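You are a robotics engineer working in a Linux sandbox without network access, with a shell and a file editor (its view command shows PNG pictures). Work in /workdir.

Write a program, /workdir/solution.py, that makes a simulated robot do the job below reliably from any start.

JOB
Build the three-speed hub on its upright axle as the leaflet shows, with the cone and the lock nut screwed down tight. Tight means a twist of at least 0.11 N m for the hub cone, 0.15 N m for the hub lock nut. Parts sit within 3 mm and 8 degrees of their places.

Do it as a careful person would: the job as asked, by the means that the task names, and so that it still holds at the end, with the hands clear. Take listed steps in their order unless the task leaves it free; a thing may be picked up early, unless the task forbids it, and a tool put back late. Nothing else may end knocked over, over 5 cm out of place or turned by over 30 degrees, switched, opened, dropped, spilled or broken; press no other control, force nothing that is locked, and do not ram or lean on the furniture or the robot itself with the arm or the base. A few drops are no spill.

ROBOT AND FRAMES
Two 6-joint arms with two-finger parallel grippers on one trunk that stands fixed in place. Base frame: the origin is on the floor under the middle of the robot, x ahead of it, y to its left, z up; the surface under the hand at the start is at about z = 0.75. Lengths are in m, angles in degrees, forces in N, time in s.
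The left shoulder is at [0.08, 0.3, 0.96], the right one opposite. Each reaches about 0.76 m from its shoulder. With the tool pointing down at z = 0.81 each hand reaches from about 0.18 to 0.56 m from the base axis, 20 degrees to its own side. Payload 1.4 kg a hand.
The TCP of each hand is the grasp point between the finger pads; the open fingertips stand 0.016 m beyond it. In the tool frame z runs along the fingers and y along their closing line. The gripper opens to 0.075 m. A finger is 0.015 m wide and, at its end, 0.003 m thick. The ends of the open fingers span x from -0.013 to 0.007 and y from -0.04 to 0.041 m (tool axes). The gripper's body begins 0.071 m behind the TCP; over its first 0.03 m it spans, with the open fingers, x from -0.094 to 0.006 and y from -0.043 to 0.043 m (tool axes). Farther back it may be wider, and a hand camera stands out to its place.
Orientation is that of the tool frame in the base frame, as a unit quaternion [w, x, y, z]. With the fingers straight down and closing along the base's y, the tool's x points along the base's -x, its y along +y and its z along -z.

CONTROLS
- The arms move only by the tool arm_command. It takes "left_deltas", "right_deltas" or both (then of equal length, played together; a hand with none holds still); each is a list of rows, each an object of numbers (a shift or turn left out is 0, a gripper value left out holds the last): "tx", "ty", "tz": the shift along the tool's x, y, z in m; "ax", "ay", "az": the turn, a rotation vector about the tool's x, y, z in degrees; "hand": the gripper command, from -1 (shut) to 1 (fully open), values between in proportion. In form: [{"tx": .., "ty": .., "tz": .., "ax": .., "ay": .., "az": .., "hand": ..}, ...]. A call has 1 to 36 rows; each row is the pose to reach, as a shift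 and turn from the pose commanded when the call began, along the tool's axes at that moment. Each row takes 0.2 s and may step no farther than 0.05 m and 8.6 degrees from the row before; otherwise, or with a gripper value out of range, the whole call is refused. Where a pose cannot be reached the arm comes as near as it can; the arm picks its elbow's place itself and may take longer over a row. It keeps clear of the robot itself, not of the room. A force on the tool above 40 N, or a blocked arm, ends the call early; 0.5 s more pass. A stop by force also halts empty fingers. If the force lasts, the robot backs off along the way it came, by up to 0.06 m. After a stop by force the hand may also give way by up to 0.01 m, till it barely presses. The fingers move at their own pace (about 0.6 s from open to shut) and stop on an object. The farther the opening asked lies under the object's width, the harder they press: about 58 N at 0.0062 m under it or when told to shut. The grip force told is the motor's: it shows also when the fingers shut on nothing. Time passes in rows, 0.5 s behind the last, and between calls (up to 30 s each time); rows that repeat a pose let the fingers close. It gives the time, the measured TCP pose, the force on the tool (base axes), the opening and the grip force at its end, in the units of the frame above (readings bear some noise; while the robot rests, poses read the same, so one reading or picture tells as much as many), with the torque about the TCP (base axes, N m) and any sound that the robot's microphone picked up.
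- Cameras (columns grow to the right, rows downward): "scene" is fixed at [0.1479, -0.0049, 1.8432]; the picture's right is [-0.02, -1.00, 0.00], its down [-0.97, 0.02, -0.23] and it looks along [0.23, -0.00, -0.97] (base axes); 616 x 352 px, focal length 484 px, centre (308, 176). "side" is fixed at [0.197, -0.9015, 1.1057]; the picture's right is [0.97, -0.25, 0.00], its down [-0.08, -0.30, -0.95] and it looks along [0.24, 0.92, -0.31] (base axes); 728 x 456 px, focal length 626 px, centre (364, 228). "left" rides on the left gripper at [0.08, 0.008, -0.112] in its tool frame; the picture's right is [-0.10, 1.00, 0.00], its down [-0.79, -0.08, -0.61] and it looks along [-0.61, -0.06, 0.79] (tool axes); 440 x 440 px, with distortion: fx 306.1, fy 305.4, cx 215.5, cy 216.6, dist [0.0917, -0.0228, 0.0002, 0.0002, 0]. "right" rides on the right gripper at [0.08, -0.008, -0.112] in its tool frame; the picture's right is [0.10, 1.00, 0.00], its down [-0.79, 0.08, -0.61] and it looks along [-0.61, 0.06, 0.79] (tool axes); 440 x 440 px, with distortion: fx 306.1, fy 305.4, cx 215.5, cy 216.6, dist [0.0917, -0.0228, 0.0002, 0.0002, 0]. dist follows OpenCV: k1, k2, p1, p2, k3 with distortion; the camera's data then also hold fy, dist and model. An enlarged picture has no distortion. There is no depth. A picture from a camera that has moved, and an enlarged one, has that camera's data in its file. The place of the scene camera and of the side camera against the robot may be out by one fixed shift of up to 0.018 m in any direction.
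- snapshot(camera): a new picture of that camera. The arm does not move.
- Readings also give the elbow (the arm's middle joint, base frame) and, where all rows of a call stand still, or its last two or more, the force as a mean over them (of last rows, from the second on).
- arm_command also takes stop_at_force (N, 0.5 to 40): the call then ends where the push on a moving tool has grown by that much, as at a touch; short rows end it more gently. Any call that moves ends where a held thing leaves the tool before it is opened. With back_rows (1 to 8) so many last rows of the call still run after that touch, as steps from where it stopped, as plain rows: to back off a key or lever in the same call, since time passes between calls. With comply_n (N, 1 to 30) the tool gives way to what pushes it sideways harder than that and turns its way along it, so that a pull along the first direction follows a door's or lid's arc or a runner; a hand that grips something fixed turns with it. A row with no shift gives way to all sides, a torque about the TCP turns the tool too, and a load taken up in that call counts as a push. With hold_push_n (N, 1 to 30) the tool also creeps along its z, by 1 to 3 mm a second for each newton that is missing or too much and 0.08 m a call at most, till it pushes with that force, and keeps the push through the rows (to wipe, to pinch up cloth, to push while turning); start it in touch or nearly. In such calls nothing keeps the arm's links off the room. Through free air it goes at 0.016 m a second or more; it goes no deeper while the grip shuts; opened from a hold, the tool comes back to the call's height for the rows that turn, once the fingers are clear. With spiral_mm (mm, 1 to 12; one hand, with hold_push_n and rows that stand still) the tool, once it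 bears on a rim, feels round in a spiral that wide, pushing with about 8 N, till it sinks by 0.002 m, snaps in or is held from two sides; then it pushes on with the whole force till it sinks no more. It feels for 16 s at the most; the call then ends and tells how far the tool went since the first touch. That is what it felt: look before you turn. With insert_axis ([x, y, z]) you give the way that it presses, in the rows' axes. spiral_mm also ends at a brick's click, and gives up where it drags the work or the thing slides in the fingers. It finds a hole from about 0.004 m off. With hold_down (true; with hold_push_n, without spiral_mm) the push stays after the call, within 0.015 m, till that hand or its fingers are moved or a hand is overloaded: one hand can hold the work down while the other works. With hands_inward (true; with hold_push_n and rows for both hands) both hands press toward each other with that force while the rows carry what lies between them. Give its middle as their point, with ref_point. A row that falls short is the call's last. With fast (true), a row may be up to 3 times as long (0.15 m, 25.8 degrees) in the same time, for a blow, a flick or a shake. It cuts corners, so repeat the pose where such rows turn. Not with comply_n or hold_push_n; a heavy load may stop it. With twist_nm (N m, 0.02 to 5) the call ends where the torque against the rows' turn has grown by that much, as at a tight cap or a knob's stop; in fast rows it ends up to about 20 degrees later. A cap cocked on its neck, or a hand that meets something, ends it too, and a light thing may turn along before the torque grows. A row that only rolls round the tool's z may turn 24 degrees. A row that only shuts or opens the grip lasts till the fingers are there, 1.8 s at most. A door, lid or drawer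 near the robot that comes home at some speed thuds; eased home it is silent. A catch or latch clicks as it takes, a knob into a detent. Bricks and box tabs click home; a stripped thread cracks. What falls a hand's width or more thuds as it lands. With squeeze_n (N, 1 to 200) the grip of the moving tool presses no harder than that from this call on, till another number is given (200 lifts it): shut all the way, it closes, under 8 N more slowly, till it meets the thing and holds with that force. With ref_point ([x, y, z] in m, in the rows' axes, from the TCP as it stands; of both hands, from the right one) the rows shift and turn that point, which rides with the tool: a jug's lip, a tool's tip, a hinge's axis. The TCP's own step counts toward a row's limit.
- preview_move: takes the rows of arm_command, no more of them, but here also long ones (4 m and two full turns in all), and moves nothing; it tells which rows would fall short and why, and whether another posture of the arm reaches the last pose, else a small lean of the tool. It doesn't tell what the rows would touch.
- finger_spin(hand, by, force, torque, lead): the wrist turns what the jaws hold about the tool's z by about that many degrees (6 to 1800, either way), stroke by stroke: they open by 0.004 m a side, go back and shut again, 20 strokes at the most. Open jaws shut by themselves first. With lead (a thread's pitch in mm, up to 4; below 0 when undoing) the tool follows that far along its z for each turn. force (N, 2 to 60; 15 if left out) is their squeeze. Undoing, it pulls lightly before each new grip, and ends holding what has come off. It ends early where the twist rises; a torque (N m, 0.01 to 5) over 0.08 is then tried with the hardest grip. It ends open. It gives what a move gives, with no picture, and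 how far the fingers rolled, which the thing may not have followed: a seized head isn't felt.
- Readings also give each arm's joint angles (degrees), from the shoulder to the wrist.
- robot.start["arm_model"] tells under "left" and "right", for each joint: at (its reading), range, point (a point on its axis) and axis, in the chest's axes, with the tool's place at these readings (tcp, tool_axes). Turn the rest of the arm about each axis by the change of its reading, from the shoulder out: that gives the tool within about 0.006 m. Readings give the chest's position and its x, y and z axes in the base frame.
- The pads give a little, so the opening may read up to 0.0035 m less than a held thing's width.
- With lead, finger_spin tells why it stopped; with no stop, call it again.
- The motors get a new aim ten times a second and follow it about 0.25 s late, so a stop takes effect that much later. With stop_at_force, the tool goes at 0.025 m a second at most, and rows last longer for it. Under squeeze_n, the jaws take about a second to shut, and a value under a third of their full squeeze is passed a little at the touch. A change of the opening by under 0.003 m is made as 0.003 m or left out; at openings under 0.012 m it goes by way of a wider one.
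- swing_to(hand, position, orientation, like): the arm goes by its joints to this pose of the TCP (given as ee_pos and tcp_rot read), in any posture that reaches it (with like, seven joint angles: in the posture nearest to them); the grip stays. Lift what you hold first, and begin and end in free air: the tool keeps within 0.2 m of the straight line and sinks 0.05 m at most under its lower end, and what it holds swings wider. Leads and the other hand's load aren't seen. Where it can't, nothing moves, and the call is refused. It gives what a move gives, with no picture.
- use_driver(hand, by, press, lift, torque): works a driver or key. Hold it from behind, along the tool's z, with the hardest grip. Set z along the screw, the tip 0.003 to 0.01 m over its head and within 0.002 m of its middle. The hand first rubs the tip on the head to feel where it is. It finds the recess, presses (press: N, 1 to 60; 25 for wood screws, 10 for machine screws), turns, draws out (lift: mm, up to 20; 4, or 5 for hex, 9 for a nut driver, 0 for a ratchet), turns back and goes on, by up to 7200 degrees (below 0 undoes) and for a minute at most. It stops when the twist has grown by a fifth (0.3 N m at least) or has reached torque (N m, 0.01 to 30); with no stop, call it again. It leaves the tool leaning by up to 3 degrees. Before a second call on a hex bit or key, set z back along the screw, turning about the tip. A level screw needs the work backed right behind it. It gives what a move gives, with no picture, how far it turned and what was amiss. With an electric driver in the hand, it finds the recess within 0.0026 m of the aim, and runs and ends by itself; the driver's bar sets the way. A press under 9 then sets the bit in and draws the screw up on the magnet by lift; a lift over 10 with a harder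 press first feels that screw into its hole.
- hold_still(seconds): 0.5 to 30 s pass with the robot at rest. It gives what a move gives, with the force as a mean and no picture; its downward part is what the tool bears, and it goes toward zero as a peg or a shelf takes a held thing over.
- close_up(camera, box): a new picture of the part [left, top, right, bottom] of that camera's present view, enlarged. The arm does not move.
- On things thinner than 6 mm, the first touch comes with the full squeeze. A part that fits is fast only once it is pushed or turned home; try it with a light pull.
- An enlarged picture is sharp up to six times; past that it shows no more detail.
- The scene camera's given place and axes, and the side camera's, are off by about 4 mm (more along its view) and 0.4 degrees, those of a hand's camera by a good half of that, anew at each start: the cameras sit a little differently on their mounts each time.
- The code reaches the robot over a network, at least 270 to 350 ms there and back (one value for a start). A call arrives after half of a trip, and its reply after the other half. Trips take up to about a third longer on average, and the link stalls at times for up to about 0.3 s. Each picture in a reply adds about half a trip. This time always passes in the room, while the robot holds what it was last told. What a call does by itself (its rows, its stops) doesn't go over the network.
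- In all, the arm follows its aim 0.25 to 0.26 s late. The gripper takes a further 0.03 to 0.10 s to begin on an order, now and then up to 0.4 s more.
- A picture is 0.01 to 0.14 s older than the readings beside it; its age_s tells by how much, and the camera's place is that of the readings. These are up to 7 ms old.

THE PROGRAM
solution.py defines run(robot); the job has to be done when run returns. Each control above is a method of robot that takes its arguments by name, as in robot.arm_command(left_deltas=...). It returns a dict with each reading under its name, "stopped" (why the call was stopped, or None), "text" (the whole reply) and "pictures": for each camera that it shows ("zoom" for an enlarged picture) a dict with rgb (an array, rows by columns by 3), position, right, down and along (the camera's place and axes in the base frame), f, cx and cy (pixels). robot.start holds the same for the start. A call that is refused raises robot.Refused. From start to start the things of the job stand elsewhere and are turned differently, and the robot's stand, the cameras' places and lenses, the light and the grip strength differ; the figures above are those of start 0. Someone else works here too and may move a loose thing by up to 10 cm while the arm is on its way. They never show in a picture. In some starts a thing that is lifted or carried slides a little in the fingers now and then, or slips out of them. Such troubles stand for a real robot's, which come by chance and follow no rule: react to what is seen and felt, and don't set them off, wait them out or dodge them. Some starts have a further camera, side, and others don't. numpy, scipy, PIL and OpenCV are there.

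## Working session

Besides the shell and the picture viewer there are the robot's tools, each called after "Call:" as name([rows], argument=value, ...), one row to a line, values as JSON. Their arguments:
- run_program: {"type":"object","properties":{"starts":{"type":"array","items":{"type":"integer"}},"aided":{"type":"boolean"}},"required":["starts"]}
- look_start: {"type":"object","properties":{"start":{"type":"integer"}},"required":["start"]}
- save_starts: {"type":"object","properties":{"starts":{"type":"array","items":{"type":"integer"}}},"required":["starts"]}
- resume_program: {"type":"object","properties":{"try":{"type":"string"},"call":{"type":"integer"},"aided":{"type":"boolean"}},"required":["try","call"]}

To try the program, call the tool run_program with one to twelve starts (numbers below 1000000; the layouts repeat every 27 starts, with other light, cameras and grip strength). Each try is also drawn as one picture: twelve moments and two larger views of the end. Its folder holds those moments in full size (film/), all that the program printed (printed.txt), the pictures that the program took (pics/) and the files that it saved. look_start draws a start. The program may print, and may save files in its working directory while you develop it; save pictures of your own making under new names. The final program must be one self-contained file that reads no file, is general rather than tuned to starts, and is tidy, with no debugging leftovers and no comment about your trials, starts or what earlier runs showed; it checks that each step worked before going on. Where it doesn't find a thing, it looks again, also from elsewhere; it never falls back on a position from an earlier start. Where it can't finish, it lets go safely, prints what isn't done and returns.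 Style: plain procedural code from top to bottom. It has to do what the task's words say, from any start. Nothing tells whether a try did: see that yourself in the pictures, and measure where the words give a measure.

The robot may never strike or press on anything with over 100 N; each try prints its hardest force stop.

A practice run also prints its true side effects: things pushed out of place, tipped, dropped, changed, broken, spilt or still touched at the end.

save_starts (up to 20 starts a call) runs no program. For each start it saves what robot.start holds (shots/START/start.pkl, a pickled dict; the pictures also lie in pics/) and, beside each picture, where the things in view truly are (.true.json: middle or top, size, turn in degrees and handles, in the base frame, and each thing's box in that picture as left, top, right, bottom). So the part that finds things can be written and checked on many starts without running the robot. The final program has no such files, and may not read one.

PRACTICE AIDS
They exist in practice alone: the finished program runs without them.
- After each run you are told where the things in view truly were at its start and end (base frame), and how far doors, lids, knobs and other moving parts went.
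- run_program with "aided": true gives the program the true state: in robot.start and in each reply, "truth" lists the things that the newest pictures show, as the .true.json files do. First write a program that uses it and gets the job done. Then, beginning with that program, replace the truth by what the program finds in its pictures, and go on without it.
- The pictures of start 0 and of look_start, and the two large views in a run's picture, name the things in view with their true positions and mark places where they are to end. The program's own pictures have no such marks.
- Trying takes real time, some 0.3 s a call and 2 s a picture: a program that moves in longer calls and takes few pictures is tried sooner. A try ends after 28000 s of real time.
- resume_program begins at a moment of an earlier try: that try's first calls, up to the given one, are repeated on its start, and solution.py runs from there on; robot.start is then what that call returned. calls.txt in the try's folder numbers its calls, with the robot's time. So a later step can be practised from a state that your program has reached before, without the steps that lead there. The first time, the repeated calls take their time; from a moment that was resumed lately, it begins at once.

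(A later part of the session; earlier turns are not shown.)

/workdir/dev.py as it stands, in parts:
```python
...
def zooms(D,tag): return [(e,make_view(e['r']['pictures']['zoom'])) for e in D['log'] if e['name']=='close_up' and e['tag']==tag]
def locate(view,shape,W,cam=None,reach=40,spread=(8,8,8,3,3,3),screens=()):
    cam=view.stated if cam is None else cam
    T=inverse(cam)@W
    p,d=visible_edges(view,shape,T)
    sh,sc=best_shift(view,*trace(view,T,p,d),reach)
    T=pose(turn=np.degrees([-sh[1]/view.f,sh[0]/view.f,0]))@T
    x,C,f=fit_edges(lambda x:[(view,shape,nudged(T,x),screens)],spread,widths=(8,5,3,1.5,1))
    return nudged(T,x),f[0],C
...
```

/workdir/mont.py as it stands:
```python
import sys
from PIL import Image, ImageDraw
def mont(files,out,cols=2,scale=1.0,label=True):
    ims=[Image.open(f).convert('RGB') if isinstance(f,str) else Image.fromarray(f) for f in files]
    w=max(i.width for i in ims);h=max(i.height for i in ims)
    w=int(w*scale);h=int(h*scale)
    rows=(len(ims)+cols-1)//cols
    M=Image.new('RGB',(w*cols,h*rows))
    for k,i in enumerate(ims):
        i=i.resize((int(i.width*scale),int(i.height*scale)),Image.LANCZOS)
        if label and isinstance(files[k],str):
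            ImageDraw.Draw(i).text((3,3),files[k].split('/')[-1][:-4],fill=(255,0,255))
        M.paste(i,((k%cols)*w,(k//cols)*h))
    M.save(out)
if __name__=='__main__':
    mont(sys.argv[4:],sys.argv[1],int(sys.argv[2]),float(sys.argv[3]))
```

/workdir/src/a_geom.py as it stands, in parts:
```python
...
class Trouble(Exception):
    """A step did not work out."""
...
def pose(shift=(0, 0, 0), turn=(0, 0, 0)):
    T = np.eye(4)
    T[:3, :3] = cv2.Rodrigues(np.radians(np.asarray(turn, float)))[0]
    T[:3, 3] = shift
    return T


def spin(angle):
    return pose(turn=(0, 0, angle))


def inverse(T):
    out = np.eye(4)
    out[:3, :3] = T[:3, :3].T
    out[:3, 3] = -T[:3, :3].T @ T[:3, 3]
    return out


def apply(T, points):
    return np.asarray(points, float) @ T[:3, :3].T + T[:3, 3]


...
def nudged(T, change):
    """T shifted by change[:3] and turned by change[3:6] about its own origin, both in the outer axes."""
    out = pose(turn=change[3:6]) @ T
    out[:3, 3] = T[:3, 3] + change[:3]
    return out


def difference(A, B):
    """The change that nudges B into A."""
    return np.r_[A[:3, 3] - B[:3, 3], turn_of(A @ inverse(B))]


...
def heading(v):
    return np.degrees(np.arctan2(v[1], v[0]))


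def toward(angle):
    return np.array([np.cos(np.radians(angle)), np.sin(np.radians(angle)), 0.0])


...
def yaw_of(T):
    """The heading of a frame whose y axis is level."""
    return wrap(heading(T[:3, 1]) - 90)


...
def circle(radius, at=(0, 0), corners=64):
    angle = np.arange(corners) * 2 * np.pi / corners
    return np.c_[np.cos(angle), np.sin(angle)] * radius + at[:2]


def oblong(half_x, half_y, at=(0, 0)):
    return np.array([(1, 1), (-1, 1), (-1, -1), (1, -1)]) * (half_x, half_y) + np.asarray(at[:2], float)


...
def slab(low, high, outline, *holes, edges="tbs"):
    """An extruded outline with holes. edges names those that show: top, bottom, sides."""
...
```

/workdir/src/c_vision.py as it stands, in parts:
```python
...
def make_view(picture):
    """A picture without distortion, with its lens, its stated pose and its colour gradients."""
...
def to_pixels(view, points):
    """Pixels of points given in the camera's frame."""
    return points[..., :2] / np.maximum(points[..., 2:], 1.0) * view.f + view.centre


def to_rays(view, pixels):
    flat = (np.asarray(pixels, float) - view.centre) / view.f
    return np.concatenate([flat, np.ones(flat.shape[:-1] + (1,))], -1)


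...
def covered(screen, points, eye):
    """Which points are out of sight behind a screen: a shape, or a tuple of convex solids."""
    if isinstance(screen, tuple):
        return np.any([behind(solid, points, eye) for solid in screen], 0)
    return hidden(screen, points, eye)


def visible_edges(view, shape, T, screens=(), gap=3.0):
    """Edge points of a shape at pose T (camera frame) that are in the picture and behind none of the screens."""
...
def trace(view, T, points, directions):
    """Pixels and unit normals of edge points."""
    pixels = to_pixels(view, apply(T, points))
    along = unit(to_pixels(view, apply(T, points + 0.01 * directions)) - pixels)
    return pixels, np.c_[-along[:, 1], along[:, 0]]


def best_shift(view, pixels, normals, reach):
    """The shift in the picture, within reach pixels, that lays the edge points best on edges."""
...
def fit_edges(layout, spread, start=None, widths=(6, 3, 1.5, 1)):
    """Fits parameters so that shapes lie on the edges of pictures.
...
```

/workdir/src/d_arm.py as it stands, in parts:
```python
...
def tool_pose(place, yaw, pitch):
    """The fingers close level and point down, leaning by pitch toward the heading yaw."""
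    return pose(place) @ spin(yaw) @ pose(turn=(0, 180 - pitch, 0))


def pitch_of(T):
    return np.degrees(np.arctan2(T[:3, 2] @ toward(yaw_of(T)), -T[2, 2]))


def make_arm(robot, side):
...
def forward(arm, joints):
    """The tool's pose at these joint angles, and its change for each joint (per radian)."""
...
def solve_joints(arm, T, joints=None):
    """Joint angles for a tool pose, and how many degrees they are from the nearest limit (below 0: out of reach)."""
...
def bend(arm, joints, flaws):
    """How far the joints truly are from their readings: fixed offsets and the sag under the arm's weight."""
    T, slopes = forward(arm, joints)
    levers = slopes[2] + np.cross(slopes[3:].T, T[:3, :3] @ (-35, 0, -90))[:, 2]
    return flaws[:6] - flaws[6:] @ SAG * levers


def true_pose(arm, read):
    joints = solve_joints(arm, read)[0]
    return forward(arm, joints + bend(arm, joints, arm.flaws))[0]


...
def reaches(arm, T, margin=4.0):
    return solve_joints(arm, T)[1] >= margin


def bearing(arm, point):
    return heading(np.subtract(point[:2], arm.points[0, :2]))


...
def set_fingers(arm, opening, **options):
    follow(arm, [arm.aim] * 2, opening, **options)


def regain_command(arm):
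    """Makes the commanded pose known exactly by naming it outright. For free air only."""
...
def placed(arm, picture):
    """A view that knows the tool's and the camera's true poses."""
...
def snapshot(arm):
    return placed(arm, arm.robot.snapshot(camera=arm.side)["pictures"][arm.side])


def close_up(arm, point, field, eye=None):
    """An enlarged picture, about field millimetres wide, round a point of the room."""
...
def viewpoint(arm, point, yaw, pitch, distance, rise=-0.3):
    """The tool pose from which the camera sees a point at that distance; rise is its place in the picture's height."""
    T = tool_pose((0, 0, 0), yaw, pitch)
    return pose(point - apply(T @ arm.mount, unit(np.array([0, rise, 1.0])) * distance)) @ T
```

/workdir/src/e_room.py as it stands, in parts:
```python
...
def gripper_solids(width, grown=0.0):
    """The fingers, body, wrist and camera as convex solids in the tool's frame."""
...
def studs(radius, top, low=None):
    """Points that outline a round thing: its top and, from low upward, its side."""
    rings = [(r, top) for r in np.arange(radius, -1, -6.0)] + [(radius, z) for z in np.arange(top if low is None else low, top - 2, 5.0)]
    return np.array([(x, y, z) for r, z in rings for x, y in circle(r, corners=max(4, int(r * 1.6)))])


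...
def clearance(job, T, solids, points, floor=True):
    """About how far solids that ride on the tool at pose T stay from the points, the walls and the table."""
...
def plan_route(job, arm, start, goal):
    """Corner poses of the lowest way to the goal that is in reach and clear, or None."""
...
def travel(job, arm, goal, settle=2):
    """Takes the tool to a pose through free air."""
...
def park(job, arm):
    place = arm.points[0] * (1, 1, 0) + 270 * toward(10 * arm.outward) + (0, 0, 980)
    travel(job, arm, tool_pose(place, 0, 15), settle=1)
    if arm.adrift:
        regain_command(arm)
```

View /workdir/tmp/a.png

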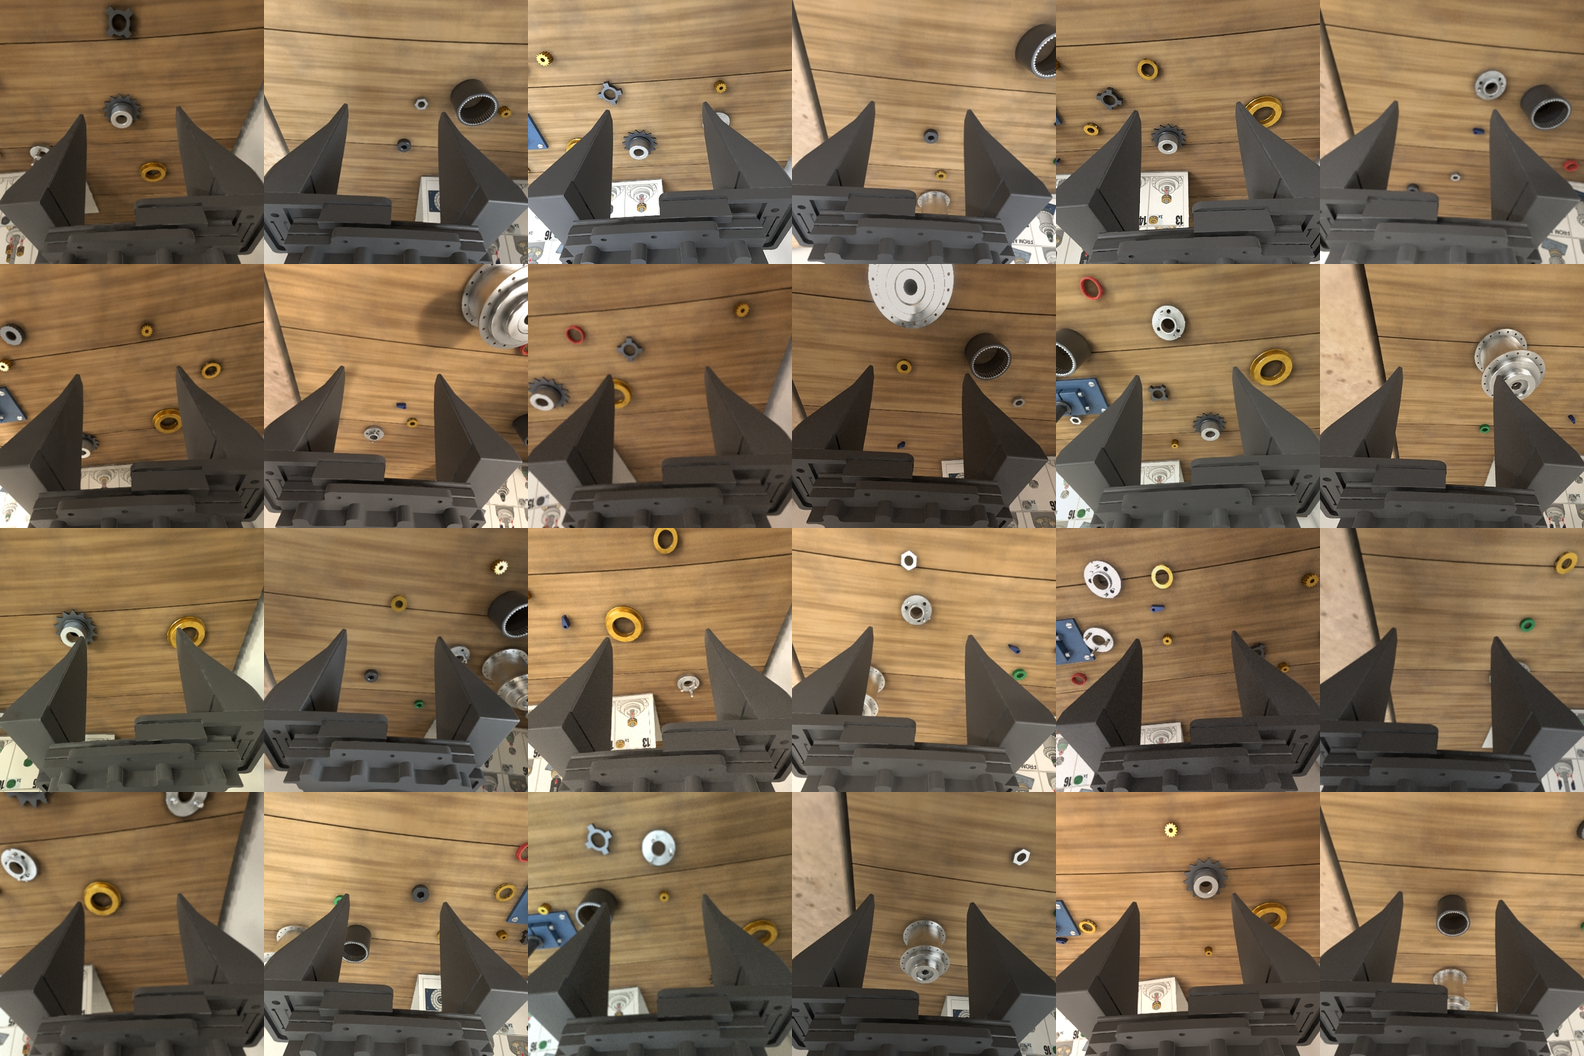

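```bash
cd /workdir && cat > src/b_parts.py <<'E'
# ---------------------------------------------------------------- the stand and the parts (origin: middle of the underside)

AXLE_TIP = 160.9
SUN_TOP = 92.3
STAND = ([slab(0, 4.8, oblong(35, 55))]
         + [slab(4.8, 6.05, circle(4.4, (27 * a, 47 * b))) for a in (1, -1) for b in (1, -1)]
         + [slab(4.8, 18.4, oblong(21.9, 25.9), edges="t"), slab(18.4, 25.2, 9, edges=""), slab(25.2, 27.8, 12.9)])
AXLE = [slab(27.8, 79.5, 7.75, edges="ts"), slab(79.5, SUN_TOP, 7.4, edges=""), slab(SUN_TOP, 94.9, 4.72, edges=""),
        slab(94.9, 127.2, 4.72), slab(127.2, AXLE_TIP - 1, 4.75, edges="s"), slab(AXLE_TIP - 1, AXLE_TIP, 3.8, edges="t")]
FINGER_RIM = np.array([(0, 13.8), (1, 14.2), (1.8, 14.9), (2.5, 14.2), (2.9, 13), (7.2, -12), (15, -31)])


def finger_rims(width):
    """The outer rims of the two fingers as the hand's camera sees them, and their pose in the tool's frame."""
    line = np.r_[FINGER_RIM, FINGER_RIM[-2:0:-1]] + (width / 2, 0)
    return [slab(5.9, 6, line * (sign, 1), edges="t") for sign in (1, -1)], pose(turn=np.full(3, 120 / 3 ** 0.5))
E
cat >> src/c_vision.py <<'E'


def locate(views, shape, guess, spread, reach=0.0, screens=(), widths=(6, 3, 1.5, 1), bare=False):
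    """Fits a shape's pose in the room to views from one camera. Returns the pose and the share of its edges found.

    spread is how far the guess may be out (three shifts, three turns), reach how many millimetres to search round it.
    screens are other things, as (shape, pose in the room); unless bare, the camera's own gripper hides things too.
    """
    seen = [(view, inverse(view.eye)) for view in views]
    covers = [[(other, back @ T) for other, T in screens] + ([] if bare else [view.hand]) for view, back in seen]
    spread, start = np.asarray(spread, float), np.zeros(6)
    if reach:
        view, back = seen[0]
        points, directions = visible_edges(view, shape, back @ guess, covers[0])
        if len(points) < 10:
            return guess, 0.0
        middle = apply(guess, points.mean(0))
        shift = best_shift(view, *trace(view, back @ guess, points, directions), reach * view.f / apply(back, middle)[2])[0]
        slope = (to_pixels(view, apply(back, middle + np.diag(spread[:3]))) - to_pixels(view, apply(back, middle))).T
        start[:3] = spread[:3] * np.linalg.lstsq(slope, shift, rcond=None)[0]
    x, _, found = fit_edges(lambda x: [(view, shape, back @ nudged(guess, x), cover) for (view, back), cover in zip(seen, covers)],
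                            spread, start, widths)
    return nudged(guess, x), float(np.mean(found))


def tints(view, blur=1.0):
    """For each pixel: log red over green, log green over blue, and log green."""
    tone = np.log(cv2.GaussianBlur(view.rgb.astype(np.float32), (0, 0), blur) + 6)
    return np.dstack([tone[..., 0] - tone[..., 1], tone[..., 1] - tone[..., 2], tone[..., 1]])


def on_level(view, pixels, height):
    """Where the rays through pixels meet a level plane."""
    rays = to_rays(view, pixels) @ view.eye[:3, :3].T
    return view.eye[:3, 3] + rays * (height - view.eye[2, 3]) / np.minimum(rays[..., 2:], -1e-3)
E
cat > src/f_survey.py <<'E'
# ---------------------------------------------------------------- learning the arms' errors from the fingers and the stand

def grey_of(view):
    """The tint that a grey thing has in this camera, taken from the gripper's body in a whole picture."""
    return np.median(tints(view)[400:430, 150:280, :2].reshape(-1, 2), 0)


def find_fingers(arm):
    """Measures where the camera truly sits against the open fingers."""
    rims, frame = finger_rims(arm.width)
    views = [snapshot(arm)]
    views += [close_up(arm, apply(views[0].tool, (6, sign * (arm.width / 2 + 4), 2)), 50, views[0].eye) for sign in (1, -1)]
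    for view in views:
        view.eye = arm.stated_mount
    spread = (3, 3, 3, 0.05, 0.05, 0.05)
    rough = locate(views[:1], rims, frame, spread, reach=5, widths=(2, 1), bare=True)[0]
    fine, found = locate(views[1:], rims, rough, spread, bare=True)
    return frame @ inverse(fine) @ arm.stated_mount, found


def spot_stand(view, grey):
    """The middle of the stand's blue foot, roughly, or None."""
    tint = tints(view)[..., :2] - grey
    blue = cv2.morphologyEx(((tint[..., 0] < -0.13) & (tint[..., 1] < -0.13)).astype(np.uint8), cv2.MORPH_CLOSE, np.ones((9, 9)))
    count, labels, stats, _ = cv2.connectedComponentsWithStats(blue)
    for k in 1 + np.argsort(-stats[1:count, cv2.CC_STAT_AREA])[:3]:
        points = on_level(view, np.argwhere(labels == k)[:, ::-1], TABLE + 5)
        low, high = np.percentile(points[:, :2], (1, 99), axis=0)
        if (high - low > (50, 70)).all() and (high - low < 170).all():
            return pose((*(low + high) / 2, TABLE))
    return None


def fit_flaws(job):
    """Fits both arms' joint errors and camera mounts, and the stand's place, to all sightings of the stand."""
    expected = np.r_[np.zeros(6), 1, 1, np.zeros(6)]
    spread = np.r_[1, 1, 1, 1.5, 2.5, 2.5, 0.4, 0.4, 0.4, 0.4, 0.4, 0.3, 0.3, 0.3]
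    spread = np.r_[30, 30, 5, spread, spread]

    def unpack(x):
        stand = pose((*job.stand[:2, 3] + x[:2], TABLE), (0, 0, x[2]))
        own = {arm.side: part + expected for arm, part in zip(job.arms, x[3:].reshape(2, -1))}
        return stand, own, {arm.side: nudged(arm.finger_mount, own[arm.side][8:]) for arm in job.arms}

    def misfit(x):
        stand, own, mounts = unpack(x)
        errors = [difference(inverse(forward(arm, joints + bend(arm, joints, own[arm.side][:8]))[0] @ mounts[arm.side]) @ stand, seen)
                  for arm, joints, seen in job.sightings]
        return np.r_[np.ravel(np.array(errors) / (0.7, 0.7, 0.7, 0.15, 0.15, 0.15)), x / spread]

    result = least_squares(misfit, np.zeros(len(spread)), x_scale=spread, diff_step=None, max_nfev=3)
    job.stand, own, mounts = unpack(result.x)
    for arm in job.arms:
        arm.flaws, arm.mount = own[arm.side][:8], mounts[arm.side]
        arm.aim = true_pose(arm, arm.command)
    return result.fun[:6 * len(job.sightings)].reshape(-1, 6)


def sight_stand(job, arm, reach):
    """Looks at the stand and notes where the camera sees it."""
    view = snapshot(arm)
    guess = spot_stand(view, arm.grey) if reach > 20 else job.stand
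    if guess is None:
        return False
    spread = (reach, reach, reach, 3, 3, 3)
    rough, found = max((locate([view], STAND + AXLE, guess @ spin(turn), spread, reach) for turn in ((-3, 0, 3) if reach > 8 else (0,))),
                       key=lambda fit: fit[1])
    near = close_up(arm, apply(rough, (0, 0, 45)), 210, view.eye)
    fine, found = locate([near], STAND + AXLE, rough, spread, widths=(3, 1.5, 1))
    if found < 0.5:
        return False
    job.stand = pose((*fine[:2, 3], TABLE)) if job.stand is None else job.stand
    job.sightings.append((arm, solve_joints(arm, near.read)[0], inverse(near.eye) @ fine))
    return True


def stand_points(stand):
    foot = [(x, y, 6) for x in np.linspace(-35, 35, 15) for y in np.linspace(-55, 55, 23)]
    block = [(x, y, 19) for x in np.linspace(-22, 22, 9) for y in np.linspace(-33, 33, 13)]
    return apply(stand, np.r_[foot, block, studs(13, 28), studs(7.8, SUN_TOP, 28), studs(4.8, AXLE_TIP, SUN_TOP)])


def calibrate(job):
    for arm in job.arms:
        arm.grey = grey_of(make_view(arm.robot.start["pictures"][arm.side]))
        arm.aim = pose((0, 0, 50)) @ arm.aim
        regain_command(arm)
        arm.finger_mount = arm.mount
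        park(job, arm)
    for arm in job.arms:
        fits = [find_fingers(arm)]
        for heading_off, pitch in ((32, 20), (45, 20), (20, 25), (32, 8), (32, 35)):
            place = arm.points[0] * (1, 1, 0) + 290 * toward(-arm.outward * heading_off) + (0, 0, 990)
            travel(job, arm, tool_pose(place, -arm.outward * heading_off, pitch))
            fits.append(find_fingers(arm))
            arm.mount = arm.finger_mount = max(fits, key=lambda fit: fit[1])[0]
            if sight_stand(job, arm, 25):
                break
        else:
            raise Trouble("the stand is nowhere to be seen")
        fit_flaws(job)
        job.fixed_points = stand_points(job.stand)
        target = apply(job.stand, (0, 0, 30))
        for turn, pitch, distance in ((-30, 20, 300), (-40, 45, 300), (0, 42, 290), (35, 42, 300), (30, 20, 280), (0, 10, 330)):
            yaw = bearing(arm, target) + turn
            poses = (viewpoint(arm, target, yaw, pitch + more, distance, -0.4) for more in range(0, 30, 5))
            goal = next((T for T in poses if reaches(arm, T) and plan_route(job, arm, arm.aim, T)), None)
            if goal is not None:
                travel(job, arm, goal)
                if sight_stand(job, arm, 12):
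                    fit_flaws(job)
        park(job, arm)
E
cat > zdev.py <<'E'

# ======== development harness
import pickle, time, os, traceback
np.set_printoptions(precision=2, suppress=True, linewidth=200)
class Tap:
    def __init__(s, robot):
        s.r = robot; s.start = robot.start; s.Refused = robot.Refused; s.n = 0; s.t = robot.start.get('t', 0); s.wall = 0; s.log = []
    def __getattr__(s, name):
        f = getattr(s.r, name)
        def call(**k):
            t = time.time(); s.n += 1
            r = f(**k); s.wall += time.time() - t; s.t = r.get('t', s.t)
            if 'truth' in r and r['truth']: s.truth = r['truth']
            extra = [l for l in r['text'].split('\n') if any(w in l for w in ('sound', 'reach', 'heard', 'click', 'thud', 'crack', 'left the'))]
            if (r['stopped'] or extra) and name != 'preview_move': print('   [call %d %s] stopped=%s %s' % (s.n, name, r['stopped'], extra))
            return r
        return call
def new_job(robot):
    job = SimpleNamespace(arms=[make_arm(robot, s) for s in ('right', 'left')], parts=[], fixed_points=np.zeros((0, 3)), walls=[TRUNK], stand=None, sightings=[])
    return job
def slim(view): return dict(rgb=view.rgb, f=view.f, centre=view.centre, stated=view.stated, eye=view.eye, tool=view.tool, side=view.arm.side, width=view.arm.width, mount=view.arm.mount)
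E
cat > t16.py <<'E'
from dev import *
exec(open('zdev.py').read())
s=pickle.load(open('shots/0/start.pkl','rb'))
job=new_job(SimpleNamespace(start=s))
arm=job.arms[0]
t=time.time()
for i in range(100): solve_joints(arm,tool_pose((450,-100,900),30,35))
print('ik ms',(time.time()-t)*10, yaw_of(tool_pose((0,0,0),30,35)),pitch_of(tool_pose((0,0,0),30,35)),finger_rims(10)[1])
X,Y=np.meshgrid(np.arange(640,-640,-5.),np.arange(800,140,-5.)); P=np.dstack([Y,X,np.full_like(X,755)]).reshape(-1,3)
best=np.zeros(len(P)); cnt=np.zeros(len(P))
SURVEY=[(210,35,1000,0),(210,-20,1000,0),(260,-60,1020,0),(340,-45,1020,12),(340,-12,1020,12),(330,20,1020,12),(450,5,980,25),(450,-27,980,25)]
for arm in job.arms:
    v=make_view(s['pictures'][arm.side])
    for r,az,z,p in SURVEY:
        az*=arm.outward; T=tool_pose(arm.points[0]*(1,1,0)+r*toward(az)+(0,0,z),az,p); q,m=solve_joints(arm,T)
        if arm.side=='left': print(r,az,z,p,T[:3,3],round(m),clearance(job,T,gripper_solids(0),np.zeros((0,3))))
        eye=T@arm.mount; C=apply(inverse(eye),P); px=to_pixels(v,C)
        ok=((px>15)&(px<425)).all(1)&(C[:,2]>0)&~covered(gripper_solids(0,3),apply(inverse(T),P),arm.mount[:3,3])
        best=np.maximum(best,ok*306/np.linalg.norm(C,axis=1)); cnt+=ok
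im=np.hstack([np.clip(best*250,0,255).reshape(X.shape),np.clip(cnt*50,0,255).reshape(X.shape)]).astype(np.uint8)
mont([np.dstack([im]*3)],'tmp/a.png',1,2.5)
# finger fit on stored start pictures
for n in range(6):
    s=pickle.load(open(f'shots/{n}/start.pkl','rb')); arm=make_arm(SimpleNamespace(start=s),'left'); v=placed(arm,s['pictures']['left']); v.eye=arm.stated_mount
    rims,frame=finger_rims(75); T,f=locate([v],rims,frame,(3,3,3,.05,.05,.05),reach=5,widths=(2,1),bare=True); print(arm.stated_mount[:3,3],(frame@inverse(T)@arm.stated_mount)[:3,3],f)
E
sed -i 's/^def locate(view,shape,W/def locate0(view,shape,W/' dev.py; python3 t16.py
```

```text
ik ms 0.5985522270202637 30.0 34.999999999999986 [[-0.  0.  1.  0.]
 [ 1. -0.  0.  0.]
 [ 0.  1. -0.  0.]
 [ 0.  0.  0.  1.]]
210 35 1000 0 [ 232.02  420.45 1000.  ] 8 122.0
210 -20 1000 0 [ 257.34  228.18 1000.  ] 8 122.0
260 -60 1020 0 [ 190.     74.83 1020.  ] 3 142.0
340 -45 1020 12 [ 300.42   59.58 1020.  ] 13 141.1021682433526
340 -12 1020 12 [ 392.57  229.31 1020.  ] 13 200.74449288951268
330 20 1020 12 [ 370.1   412.87 1020.  ] 13 185.67398831007444
450 5 980 25 [508.29 339.22 980.  ] 32 188.20277127144357
450 -27 980 25 [460.95  95.7  980.  ] 32 174.59113259747505
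[  80.29    7.34 -112.13] [  82.03    7.81 -115.55] 0.9126854114463285
[  79.13    8.68 -112.22] [  76.89    9.44 -108.36] 0.949673703275643
[  78.66    6.96 -112.44] [  79.32    8.6  -113.82] 0.9220584400148414
[  79.19    7.21 -112.06] [  79.86   10.34 -113.44] 0.9259634418043606
[  79.04    7.03 -111.94] [  82.34    6.09 -113.93] 0.9251853504623485
[  78.64    8.35 -112.2 ] [  79.99    4.21 -112.63] 0.8981571637223315
```

View /workdir/tmp/a.png

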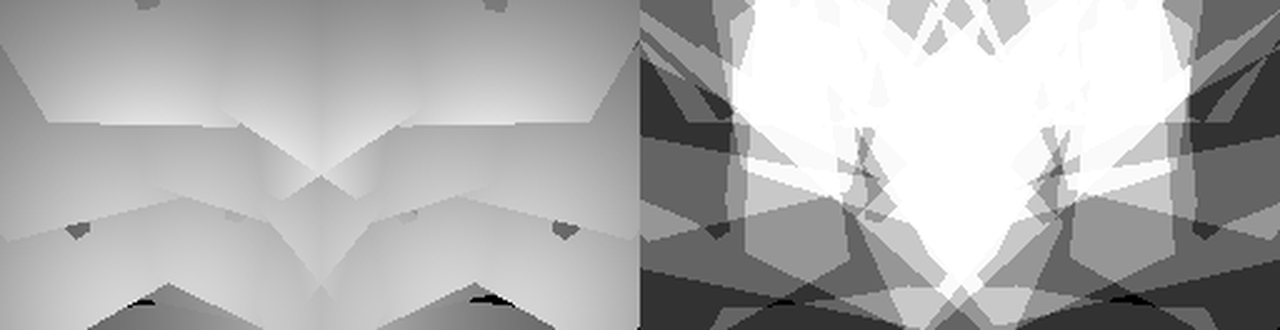

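```bash
cd /workdir && cat > x1.py <<'E'
SURVEY=[(200,30,1000,0),(170,0,980,0),(215,-28,1000,0),(260,-60,1000,0),(340,-45,1020,12),(340,-12,1020,12),(330,15,1020,12),(450,5,980,25),(450,-27,980,25)]
def gripper_mask(view):
    mask=np.zeros(view.rgb.shape[:2],np.uint8)
    for solid in gripper_solids(view.arm.width,2.5)[:-1]:
        cv2.fillConvexPoly(mask,cv2.convexHull(to_pixels(view,apply(view.hand[1],solid.corners)).clip(-3000,3000).astype(np.int32)),1)
    return mask>0
def run(robot):
    cv2.setNumThreads(1)
    robot=Tap(robot); job=new_job(robot); out=dict(survey=[],spots=[]); t0=time.time()
    try:
        calibrate(job)
        r=fit_flaws(job)*(0.7,0.7,0.7,.15,.15,.15)
        print('t',robot.t,'n',len(r),'rms',r.std(0),'stand',job.stand[:2,3],round(heading(job.stand[:,0]),2))
        for a in job.arms: print(a.side,a.flaws,difference(a.mount,a.finger_mount),a.finger_mount[:3,3])
        out['stand']=job.stand; out['grey']={a.side:a.grey for a in job.arms}; out['sight']=[(a.side,q,s) for a,q,s in job.sightings]
        seen=[]
        for arm in job.arms:
            set_fingers(arm,0)
            for r,az,z,p in SURVEY:
                az*=arm.outward
                travel(job,arm,tool_pose(arm.points[0]*(1,1,0)+r*toward(az)+(0,0,z),az,p))
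                v=snapshot(arm); out['survey'].append(slim(v))
                t=tints(v)[...,:2]-arm.grey; g=gripper_mask(v)
                d=np.linalg.norm((t-(0.2,0.32))*(1.5,1),axis=2); wood=np.median(t[(d<0.15)&~g],0)
                odd=(np.linalg.norm((t-wood)*(1.5,1),axis=2)>0.17)&~g
                odd=cv2.morphologyEx(cv2.morphologyEx(odd.astype(np.uint8),cv2.MORPH_OPEN,np.ones((2,2))),cv2.MORPH_CLOSE,np.ones((5,5)))
                n,lab,st,c=cv2.connectedComponentsWithStats(odd); gg=cv2.dilate(g.astype(np.uint8),np.ones((5,5)))>0; gg[:4]=gg[:,:4]=gg[:,-4:]=True
                for k in range(1,n):
                    if not 15<st[k,4]<9000 or gg[lab==k].any(): continue
                    P=on_level(v,st[k,:2]+st[k,2:4]/2,TABLE+8); dist=np.linalg.norm(P-v.eye[:3,3])
                    if not(170<P[0]<780 and abs(P[1])<570) or dist>520 or sum(np.linalg.norm(P-s)<20 for s in seen)>=2: continue
                    if np.linalg.norm(P[:2]-job.stand[:2,3])<30: continue
                    seen.append(P); z=close_up(arm,P,st[k,2:4].max()*dist/306*1.4+15,v.eye); out['spots'].append((len(out['survey'])-1,P,slim(z)))
            park(job,arm)
    except Exception: traceback.print_exc()
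    pickle.dump(out,open('out.pkl','wb')); print('calls',robot.n,'wall',round(time.time()-t0),'in calls',round(robot.wall),'cpu',round(time.process_time()),len(out['spots']))
E
cat > mk.sh <<'E'
#!/bin/bash
cd /workdir; for f in src/*.py "$@"; do cat $f; echo; echo; done > solution.py
E
./mk.sh zdev.py x1.py; python3 -c "import solution"
```

```text
(no output)
```

Call:
run_program(starts=[0,1,3])

```text
start 0: the program ran to its end; ended at 129 s after 110 calls; force stops 0; side effects: none; picture: runs/010_start0/film.png
truly, at the start (base frame, m): large hub ball cage middle [0.436, -0.236, 0.753], turned 66.0 degrees; sprocket driver middle [0.301, 0.285, 0.762], turned -131.0 degrees; brass ball ring middle [0.556, 0.297, 0.756], turned 57.0 degrees; red clutch spring middle [0.268, 0.03, 0.754], turned 122.0 degrees; sliding clutch middle [0.412, 0.287, 0.754], turned 44.0 degrees; planet carrier middle [0.233, -0.069, 0.764], turned 62.0 degrees; toothed gear ring middle [0.235, -0.295, 0.771], turned -39.0 degrees; pawl plate middle [0.338, -0.043, 0.759], turned -170.0 degrees; hub shell middle [0.467, -0.361, 0.792], turned -130.0 degrees; small hub ball cage middle [0.38, -0.239, 0.753], turned 103.0 degrees; green axle spacer middle [0.386, -0.397, 0.754], turned 79.0 degrees; planet gear middle [0.323, 0.028, 0.756], turned 55.0 degrees; planet gear middle [0.461, -0.018, 0.756], turned 50.0 degrees; planet gear middle [0.501, 0.117, 0.756], turned 83.0 degrees; blue pawl middle [0.289, -0.393, 0.755], turned 96.0 degrees; blue pawl middle [0.289, -0.09, 0.755], turned 168.0 degrees
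truly, at the end (base frame, m): large hub ball cage middle [0.436, -0.236, 0.753], turned 66.0 degrees; sprocket driver middle [0.301, 0.285, 0.762], turned -131.0 degrees; brass ball ring middle [0.556, 0.297, 0.756], turned 57.0 degrees; red clutch spring middle [0.268, 0.03, 0.754], turned 122.0 degrees; sliding clutch middle [0.412, 0.287, 0.754], turned 44.0 degrees; planet carrier middle [0.233, -0.069, 0.764], turned 62.0 degrees; toothed gear ring middle [0.235, -0.295, 0.771], turned -39.0 degrees; pawl plate middle [0.338, -0.043, 0.759], turned -170.0 degrees; hub shell middle [0.467, -0.361, 0.792], turned -130.0 degrees; small hub ball cage middle [0.38, -0.239, 0.753], turned 103.0 degrees; green axle spacer middle [0.386, -0.397, 0.754], turned 79.0 degrees; planet gear middle [0.323, 0.028, 0.756], turned 55.0 degrees; planet gear middle [0.461, -0.018, 0.756], turned 50.0 degrees; planet gear middle [0.501, 0.117, 0.756], turned 83.0 degrees; blue pawl middle [0.289, -0.393, 0.755], turned 96.0 degrees; blue pawl middle [0.289, -0.09, 0.755], turned 168.0 degrees
t 78.9 n 14 rms [0.77 0.79 0.98 0.11 0.19 0.11] stand [395.   -52.89] -0.06
right [-1.02 -0.29  0.09  0.07 -1.79  1.78  0.93  0.66] [ 0.02  0.09  0.16  0.15 -0.2  -0.08] [  78.3    -6.64 -111.73]
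left [ 0.33 -0.24 -0.23 -0.4   1.82 -2.12  1.02  0.8 ] [ 0.13 -0.08  0.11 -0.03 -0.01  0.14] [  81.24    7.7  -115.17]
   [call 110 arm_command] stopped=stopped in row 6 (left hand): the arm was blocked; the commanded pose is now the measured one []
Traceback (most recent call last):
  File "solution.py", line 838, in run
    travel(job,arm,tool_pose(arm.points[0]*(1,1,0)+r*toward(az)+(0,0,z),az,p))
    ~~~~~~^^^^^^^^^^^^^^^^^^^^^^^^^^^^^^^^^^^^^^^^^^^^^^^^^^^^^^^^^^^^^^^^^^^^
  File "solution.py", line 671, in travel
    raise Trouble(f"the {arm.side} arm was stopped on its way: {arm.reply['stopped']}")
<run_path>.Trouble: the left arm was stopped on its way: stopped in row 6 (left hand): the arm was blocked; the commanded pose is now the measured one
calls 110 wall 102 in calls 94 cpu 9 28

start 1: the program ran to its end; ended at 167 s after 131 calls; force stops 0; side effects: none; picture: runs/010_start1/film.png
truly, at the start (base frame, m): large hub ball cage middle [0.229, 0.26, 0.753], turned -20.0 degrees; sprocket driver middle [0.463, 0.133, 0.762], turned 166.0 degrees; brass ball ring middle [0.33, 0.386, 0.756], turned 57.0 degrees; red clutch spring middle [0.591, 0.263, 0.754], turned 163.0 degrees; sliding clutch middle [0.502, -0.035, 0.754], turned -65.0 degrees; planet carrier middle [0.396, 0.297, 0.764], turned 58.0 degrees; toothed gear ring middle [0.294, 0.108, 0.771], turned -141.0 degrees; pawl plate middle [0.519, -0.356, 0.759], turned 11.0 degrees; hub shell middle [0.334, -0.277, 0.792], turned 92.0 degrees; small hub ball cage middle [0.451, -0.165, 0.753], turned -147.0 degrees; green axle spacer middle [0.327, -0.382, 0.754], turned -96.0 degrees; planet gear middle [0.301, -0.204, 0.756], turned 33.0 degrees; planet gear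 middle [0.41, -0.072, 0.756], turned 57.0 degrees; planet gear middle [0.507, 0.334, 0.756], turned 39.0 degrees; blue pawl middle [0.403, 0.023, 0.755], turned 11.0 degrees; blue pawl middle [0.515, -0.265, 0.755], turned 7.0 degrees
truly, at the end (base frame, m): large hub ball cage middle [0.229, 0.26, 0.753], turned -20.0 degrees; sprocket driver middle [0.463, 0.133, 0.762], turned 166.0 degrees; brass ball ring middle [0.33, 0.386, 0.756], turned 57.0 degrees; red clutch spring middle [0.591, 0.263, 0.754], turned 163.0 degrees; sliding clutch middle [0.502, -0.035, 0.754], turned -65.0 degrees; planet carrier middle [0.396, 0.297, 0.764], turned 58.0 degrees; toothed gear ring middle [0.294, 0.108, 0.771], turned -141.0 degrees; pawl plate middle [0.519, -0.356, 0.759], turned 11.0 degrees; hub shell middle [0.334, -0.277, 0.792], turned 92.0 degrees; small hub ball cage middle [0.451, -0.165, 0.753], turned -147.0 degrees; green axle spacer middle [0.327, -0.382, 0.754], turned -96.0 degrees; planet gear middle [0.301, -0.204, 0.756], turned 33.0 degrees; planet gear middle [0.41, -0.072, 0.756], turned 57.0 degrees; blue pawl middle [0.403, 0.023, 0.755], turned 11.0 degrees; blue pawl middle [0.515, -0.265, 0.755], turned 7.0 degrees; hub cone middle [0.372, -0.21, 0.755], turned 89.0 degrees
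t 82.5 n 14 rms [0.76 0.65 0.98 0.13 0.15 0.08] stand [439.06  -8.66] -0.37
right [-0.46 -0.51  0.42  1.11 -0.   -1.34  0.92  0.72] [-0.05 -0.01  0.16  0.14 -0.16 -0.01] [  78.11   -9.5  -108.4 ]
left [ 0.36 -0.57  0.25  0.45  0.44  3.83  1.04  0.76] [ 0.09  0.03  0.15 -0.09 -0.11 -0.08] [  76.33    9.37 -107.91]
calls 131 wall 121 in calls 112 cpu 10 31

start 3: the program ran to its end; ended at 161 s after 132 calls; force stops 0; side effects: none; picture: runs/010_start3/film.png
truly, at the start (base frame, m): large hub ball cage middle [0.273, 0.064, 0.753], turned -124.0 degrees; sprocket driver middle [0.434, 0.222, 0.762], turned 80.0 degrees; brass ball ring middle [0.243, 0.17, 0.756], turned 8.0 degrees; red clutch spring middle [0.217, -0.157, 0.754], turned -70.0 degrees; sliding clutch middle [0.469, 0.143, 0.754], turned -139.0 degrees; planet carrier middle [0.342, 0.139, 0.764], turned 25.0 degrees; toothed gear ring middle [0.404, -0.136, 0.771], turned 154.0 degrees; pawl plate middle [0.391, -0.458, 0.759], turned -138.0 degrees; hub shell middle [0.579, -0.448, 0.792], turned 82.0 degrees; small hub ball cage middle [0.398, -0.28, 0.753], turned -48.0 degrees; green axle spacer middle [0.431, -0.206, 0.754], turned 147.0 degrees; planet gear middle [0.529, 0.313, 0.756], turned 124.0 degrees; planet gear middle [0.457, -0.003, 0.756], turned 13.0 degrees; planet gear middle [0.309, -0.127, 0.756], turned 168.0 degrees; blue pawl middle [0.464, -0.09, 0.755], turned 19.0 degrees; blue pawl middle [0.524, -0.2, 0.755], turned 0.0 degrees
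truly, at the end (base frame, m): large hub ball cage middle [0.273, 0.064, 0.753], turned -124.0 degrees; sprocket driver middle [0.434, 0.222, 0.762], turned 80.0 degrees; brass ball ring middle [0.243, 0.17, 0.756], turned 8.0 degrees; red clutch spring middle [0.217, -0.157, 0.754], turned -70.0 degrees; sliding clutch middle [0.469, 0.143, 0.754], turned -139.0 degrees; planet carrier middle [0.342, 0.139, 0.764], turned 25.0 degrees; toothed gear ring middle [0.404, -0.136, 0.771], turned 154.0 degrees; pawl plate middle [0.391, -0.458, 0.759], turned -138.0 degrees; hub shell middle [0.579, -0.448, 0.792], turned 82.0 degrees; small hub ball cage middle [0.398, -0.28, 0.753], turned -48.0 degrees; green axle spacer middle [0.431, -0.206, 0.754], turned 147.0 degrees; planet gear middle [0.529, 0.313, 0.756], turned 124.0 degrees; planet gear middle [0.457, -0.003, 0.756], turned 13.0 degrees; planet gear middle [0.309, -0.127, 0.756], turned 168.0 degrees; blue pawl middle [0.464, -0.09, 0.755], turned 19.0 degrees; blue pawl middle [0.524, -0.2, 0.755], turned 0.0 degrees
t 80.0 n 14 rms [0.97 1.46 1.75 0.22 0.23 0.24] stand [391.67 -59.41] -1.25
right [-1.5   0.22  0.19  1.63 -0.22 -1.18  1.01  0.93] [-0.01 -0.02  0.03  0.09 -0.04  0.01] [  76.58  -10.17 -111.43]
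left [ 1.15 -0.49 -0.01 -1.2   0.9  -0.54  1.    0.95] [ 0.02 -0.04  0.01  0.01 -0.13  0.05] [  79.46   10.34 -112.88]
calls 132 wall 122 in calls 113 cpu 10 32
```

View /workdir/runs/010_start0/film.png

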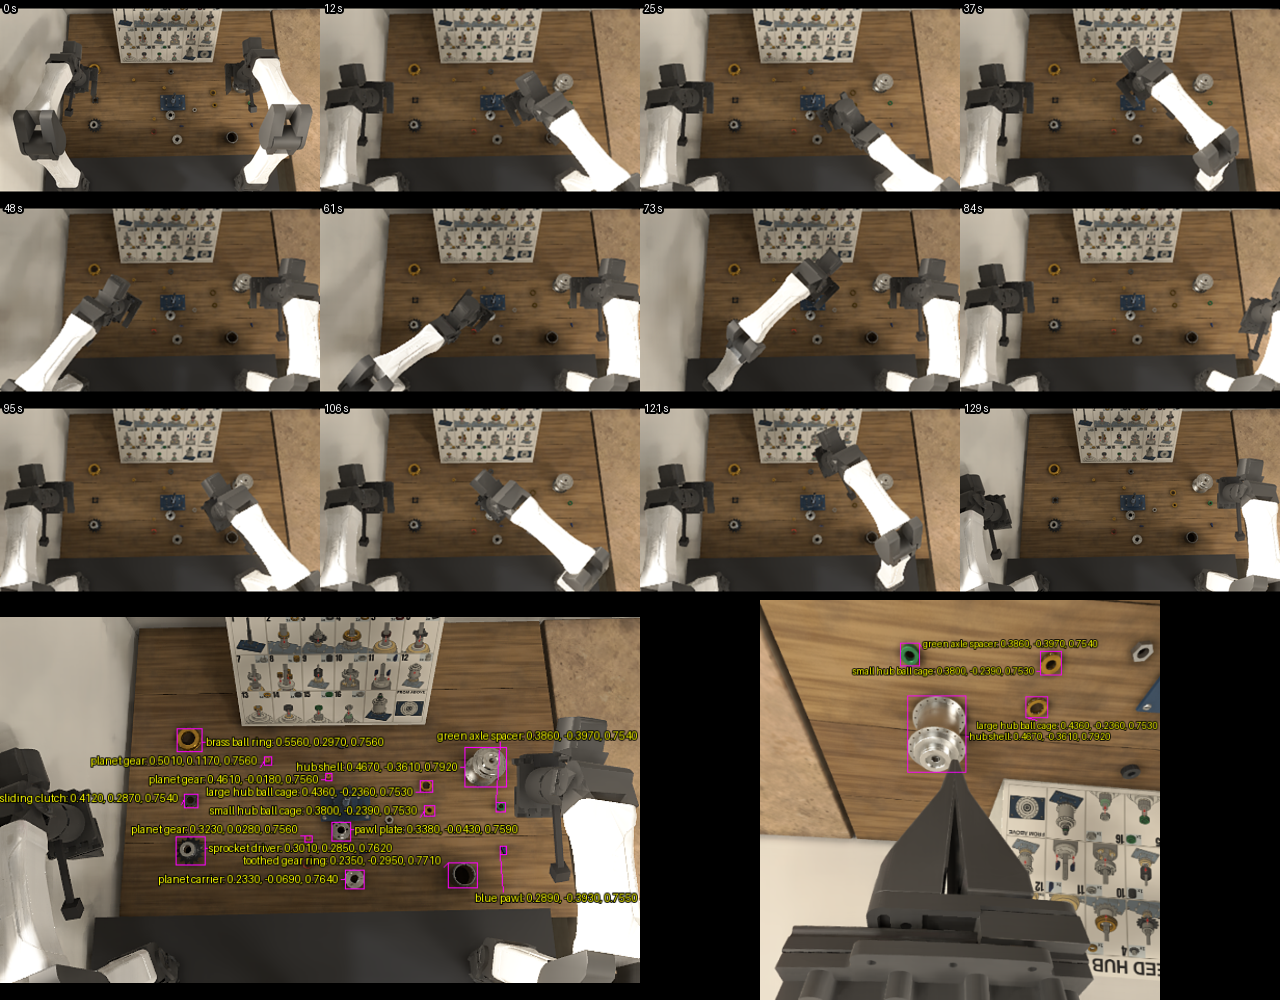

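```bash
cd /workdir && tail -12 runs/010_start0/calls.txt | cut -c1-250; ls runs/010_start0 runs/010_start0/film; du -sh runs/010_start0; df -h . | tail -1
```

```text
99 113.4 s snapshot
100 114.0 s close_up
101 114.5 s close_up
102 117.1 s arm_command
103 117.4 s snapshot
104 118.0 s close_up
105 121.2 s arm_command
106 121.5 s snapshot
107 122.0 s close_up
108 125.5 s arm_command
109 127.1 s arm_command
110 129.0 s arm_command
runs/010_start0:
calls.txt
film
film.png
out.pkl
pics
printed.txt
solution.py

runs/010_start0/film:
00_0s.png
01_12s.png
02_25s.png
03_37s.png
04_48s.png
05_61s.png
06_73s.png
07_84s.png
08_95s.png
09_106s.png
10_121s.png
11_129s.png
47M	runs/010_start0
/dev/vda        252G  2.0G   80G   3% /
```

```bash
cd /workdir && cat > t17.py <<'E'
from dev import *
exec(open('zdev.py').read())
for n in (0,1,3):
    o=pickle.load(open(f'runs/010_start{n}/out.pkl','rb')); s=pickle.load(open(f'shots/{n}/start.pkl','rb'))
    job=new_job(SimpleNamespace(start=s)); A={a.side:a for a in job.arms}
    job.stand=o['stand']; job.sightings=[(A[sd],q,T) for sd,q,T in o['sight']]
    pr=open(f'runs/010_start{n}/printed.txt').read().split('\n')
    for a in job.arms:
        l=[l for l in pr if l.startswith(a.side)][0]; a.finger_mount=a.stated_mount.copy(); a.finger_mount[:3,3]=[float(v) for v in l.split('[')[-1][:-1].split()]
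    r=fit_flaws(job)*(0.7,0.7,0.7,.15,.15,.15)
    print(n); 
    for (a,q,T),e in zip(job.sightings,r): print(a.side[0],q.round(),T[:3,3].round(),e)
E
python3 t17.py
```

```text
0
r [ 32.  -5. 107.  58.  90.  -1.] [  20. -138.  374.] [ 0.74 -0.28 -0.76 -0.15 -0.1   0.04]
r [ 43.  13.  97.  53. 103.  33.] [   2. -137.  294.] [ 0.04 -0.03  0.27 -0.22 -0.11  0.07]
r [ 65.   2. 125.  32. 133.  59.] [   3. -137.  280.] [-0.21 -1.53  1.61  0.03  0.05 -0.21]
r [ 37. -15. 142.  10.  91.  -2.] [   4. -139.  266.] [ 0.99  0.12  1.26 -0.15  0.31 -0.16]
r [ 13.  -0. 126.  29.  57. -53.] [   7. -141.  281.] [-0.    0.84  0.68  0.    0.06 -0.05]
r [ 32.  16.  97.  50.  80. -36.] [   6. -132.  274.] [-0.38 -0.23 -1.15  0.07 -0.27 -0.08]
r [37. 23. 75. 71. 91. -2.] [   2. -148.  324.] [ 0.19 -0.97 -0.46  0.04 -0.3   0.1 ]
l [ 32.  -5. 107.  58.  90.  -0.] [-121. -101.  430.] [-1.3   0.6  -0.35 -0.23  0.09 -0.13]
l [ 41.  29.  75.  59.  77. -31.] [  -8. -137.  296.] [ 1.14 -0.41 -1.34  0.09  0.39  0.01]
l [ 24.  15. 110.  30.  50. -51.] [  -1. -141.  282.] [-0.04  0.87  0.69  0.04 -0.06  0.04]
l [ 46.   1. 128.   8.  88.   2.] [  -2. -136.  273.] [ 0.54 -0.77  0.85 -0.15 -0.12  0.14]
l [ 65.  12. 112.  27. 121.  47.] [  -2. -141.  282.] [ 0.55 -1.83  1.54 -0.09 -0.07  0.06]
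l [ 51.  31.  75.  56. 100.  35.] [   1. -132.  276.] [-0.98 -0.2  -0.6  -0.17  0.01  0.05]
l [46. 44. 42. 84. 88.  2.] [   1. -147.  328.] [-1.31 -0.91 -0.84  0.08  0.22  0.12]
1
r [ 32.  -5. 107.  58.  90.   0.] [ 39. -90. 430.] [-0.19 -0.78 -0.06 -0.13 -0.03  0.04]
r [ 43.  27.  77.  58. 101.  34.] [   5. -140.  295.] [-0.6   0.18 -0.19 -0.18 -0.07  0.02]
r [ 61.  15. 110.  30. 129.  56.] [   4. -139.  276.] [-0.71 -0.51  0.88  0.19  0.06 -0.04]
r [ 38.  -1. 130.   7.  90.   2.] [   6. -139.  267.] [ 1.33  0.36  1.22 -0.13  0.26 -0.04]
r [ 18.  10. 114.  26.  57. -45.] [   8. -141.  281.] [ 0.79  0.46  1.24  0.08  0.01 -0.11]
r [ 33.  29.  78.  54.  78. -32.] [   7. -133.  275.] [-0.49  0.24 -0.89  0.03 -0.17 -0.06]
r [38. 41. 45. 81. 90.  1.] [   5. -150.  322.] [-0.4  -1.02 -0.09  0.02 -0.16  0.06]
l [ 31.  -6. 107.  58.  89.  -1.] [-57. -96. 432.] [ 0.08  0.34 -0.71 -0.15  0.1  -0.17]
l [ 34.  28.  74.  59.  79. -37.] [  -2. -139.  298.] [ 0.86 -0.72 -1.12  0.16  0.32 -0.01]
l [ 16.  15. 110.  30.  51. -58.] [   1. -139.  279.] [-0.29  0.9   2.01  0.04 -0.07  0.04]
l [ 39.   1. 129.   7.  90.  -4.] [  -1. -134.  271.] [ 0.71 -0.1   1.08 -0.09 -0.23 -0.06]
l [ 59.  12. 111.  28. 123.  43.] [  -1. -140.  281.] [ 0.89 -1.49  1.25 -0.06 -0.09  0.06]
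l [ 44.  32.  74.  56. 101.  30.] [   3. -133.  274.] [-0.85 -0.68 -0.66 -0.28 -0.05  0.05]
l [39. 31. 64. 68. 90. -3.] [   0. -147.  322.] [-1.2  -0.58 -0.86 -0.07  0.15  0.13]
3
r [ 32.  -5. 106.  58.  90.  -0.] [  33. -125.  378.] [ 0.47 -0.66 -1.14 -0.08 -0.12  0.04]
r [ 44.  11.  98.  52. 102.  35.] [   5. -136.  295.] [ 0.1   0.03 -0.59  0.07 -0.17 -0.07]
r [ 66.   2. 125.  31. 132.  63.] [   6. -138.  276.] [-0.98 -2.7   3.5   0.24 -0.04 -0.52]
r [ 38. -17. 143.   9.  91.   3.] [   6. -137.  266.] [ 0.6  -1.44  3.83 -0.27  0.41 -0.16]
r [ 13.  -4. 128.  27.  55. -50.] [  10. -143.  280.] [-1.3   1.03  2.03 -0.27 -0.02  0.09]
r [ 32.  13.  99.  47.  79. -32.] [   9. -134.  274.] [-2.15  1.15 -2.11  0.07 -0.27  0.22]
r [37. 21. 77. 69. 90.  2.] [   4. -150.  324.] [-0.21  0.17 -2.5   0.21 -0.2   0.13]
l [ 32.  -5. 107.  58.  90.  -0.] [-118. -116.  423.] [-1.46  2.38 -0.39 -0.39  0.19 -0.12]
l [ 42.  28.  77.  58.  79. -33.] [  -3. -132.  295.] [ 0.26 -1.61 -0.82  0.1   0.52  0.13]
l [ 24.  15. 111.  29.  50. -53.] [   2. -139.  281.] [-1.92  1.6   0.18 -0.01 -0.15  0.2 ]
l [ 46.   1. 129.   8.  89.   0.] [  -1. -134.  277.] [ 0.26  0.21 -0.74 -0.2  -0.06  0.37]
l [ 66.  12. 113.  27. 122.  46.] [  -1. -138.  284.] [ 1.1  -2.2   1.05 -0.51  0.06  0.23]
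l [ 51.  31.  75.  57. 101.  34.] [  -0. -129.  278.] [-0.86 -1.74  0.05 -0.56  0.17  0.11]
l [47. 42. 45. 83. 89.  1.] [   2. -144.  328.] [-1.85 -1.68  0.29 -0.11  0.34  0.24]
```

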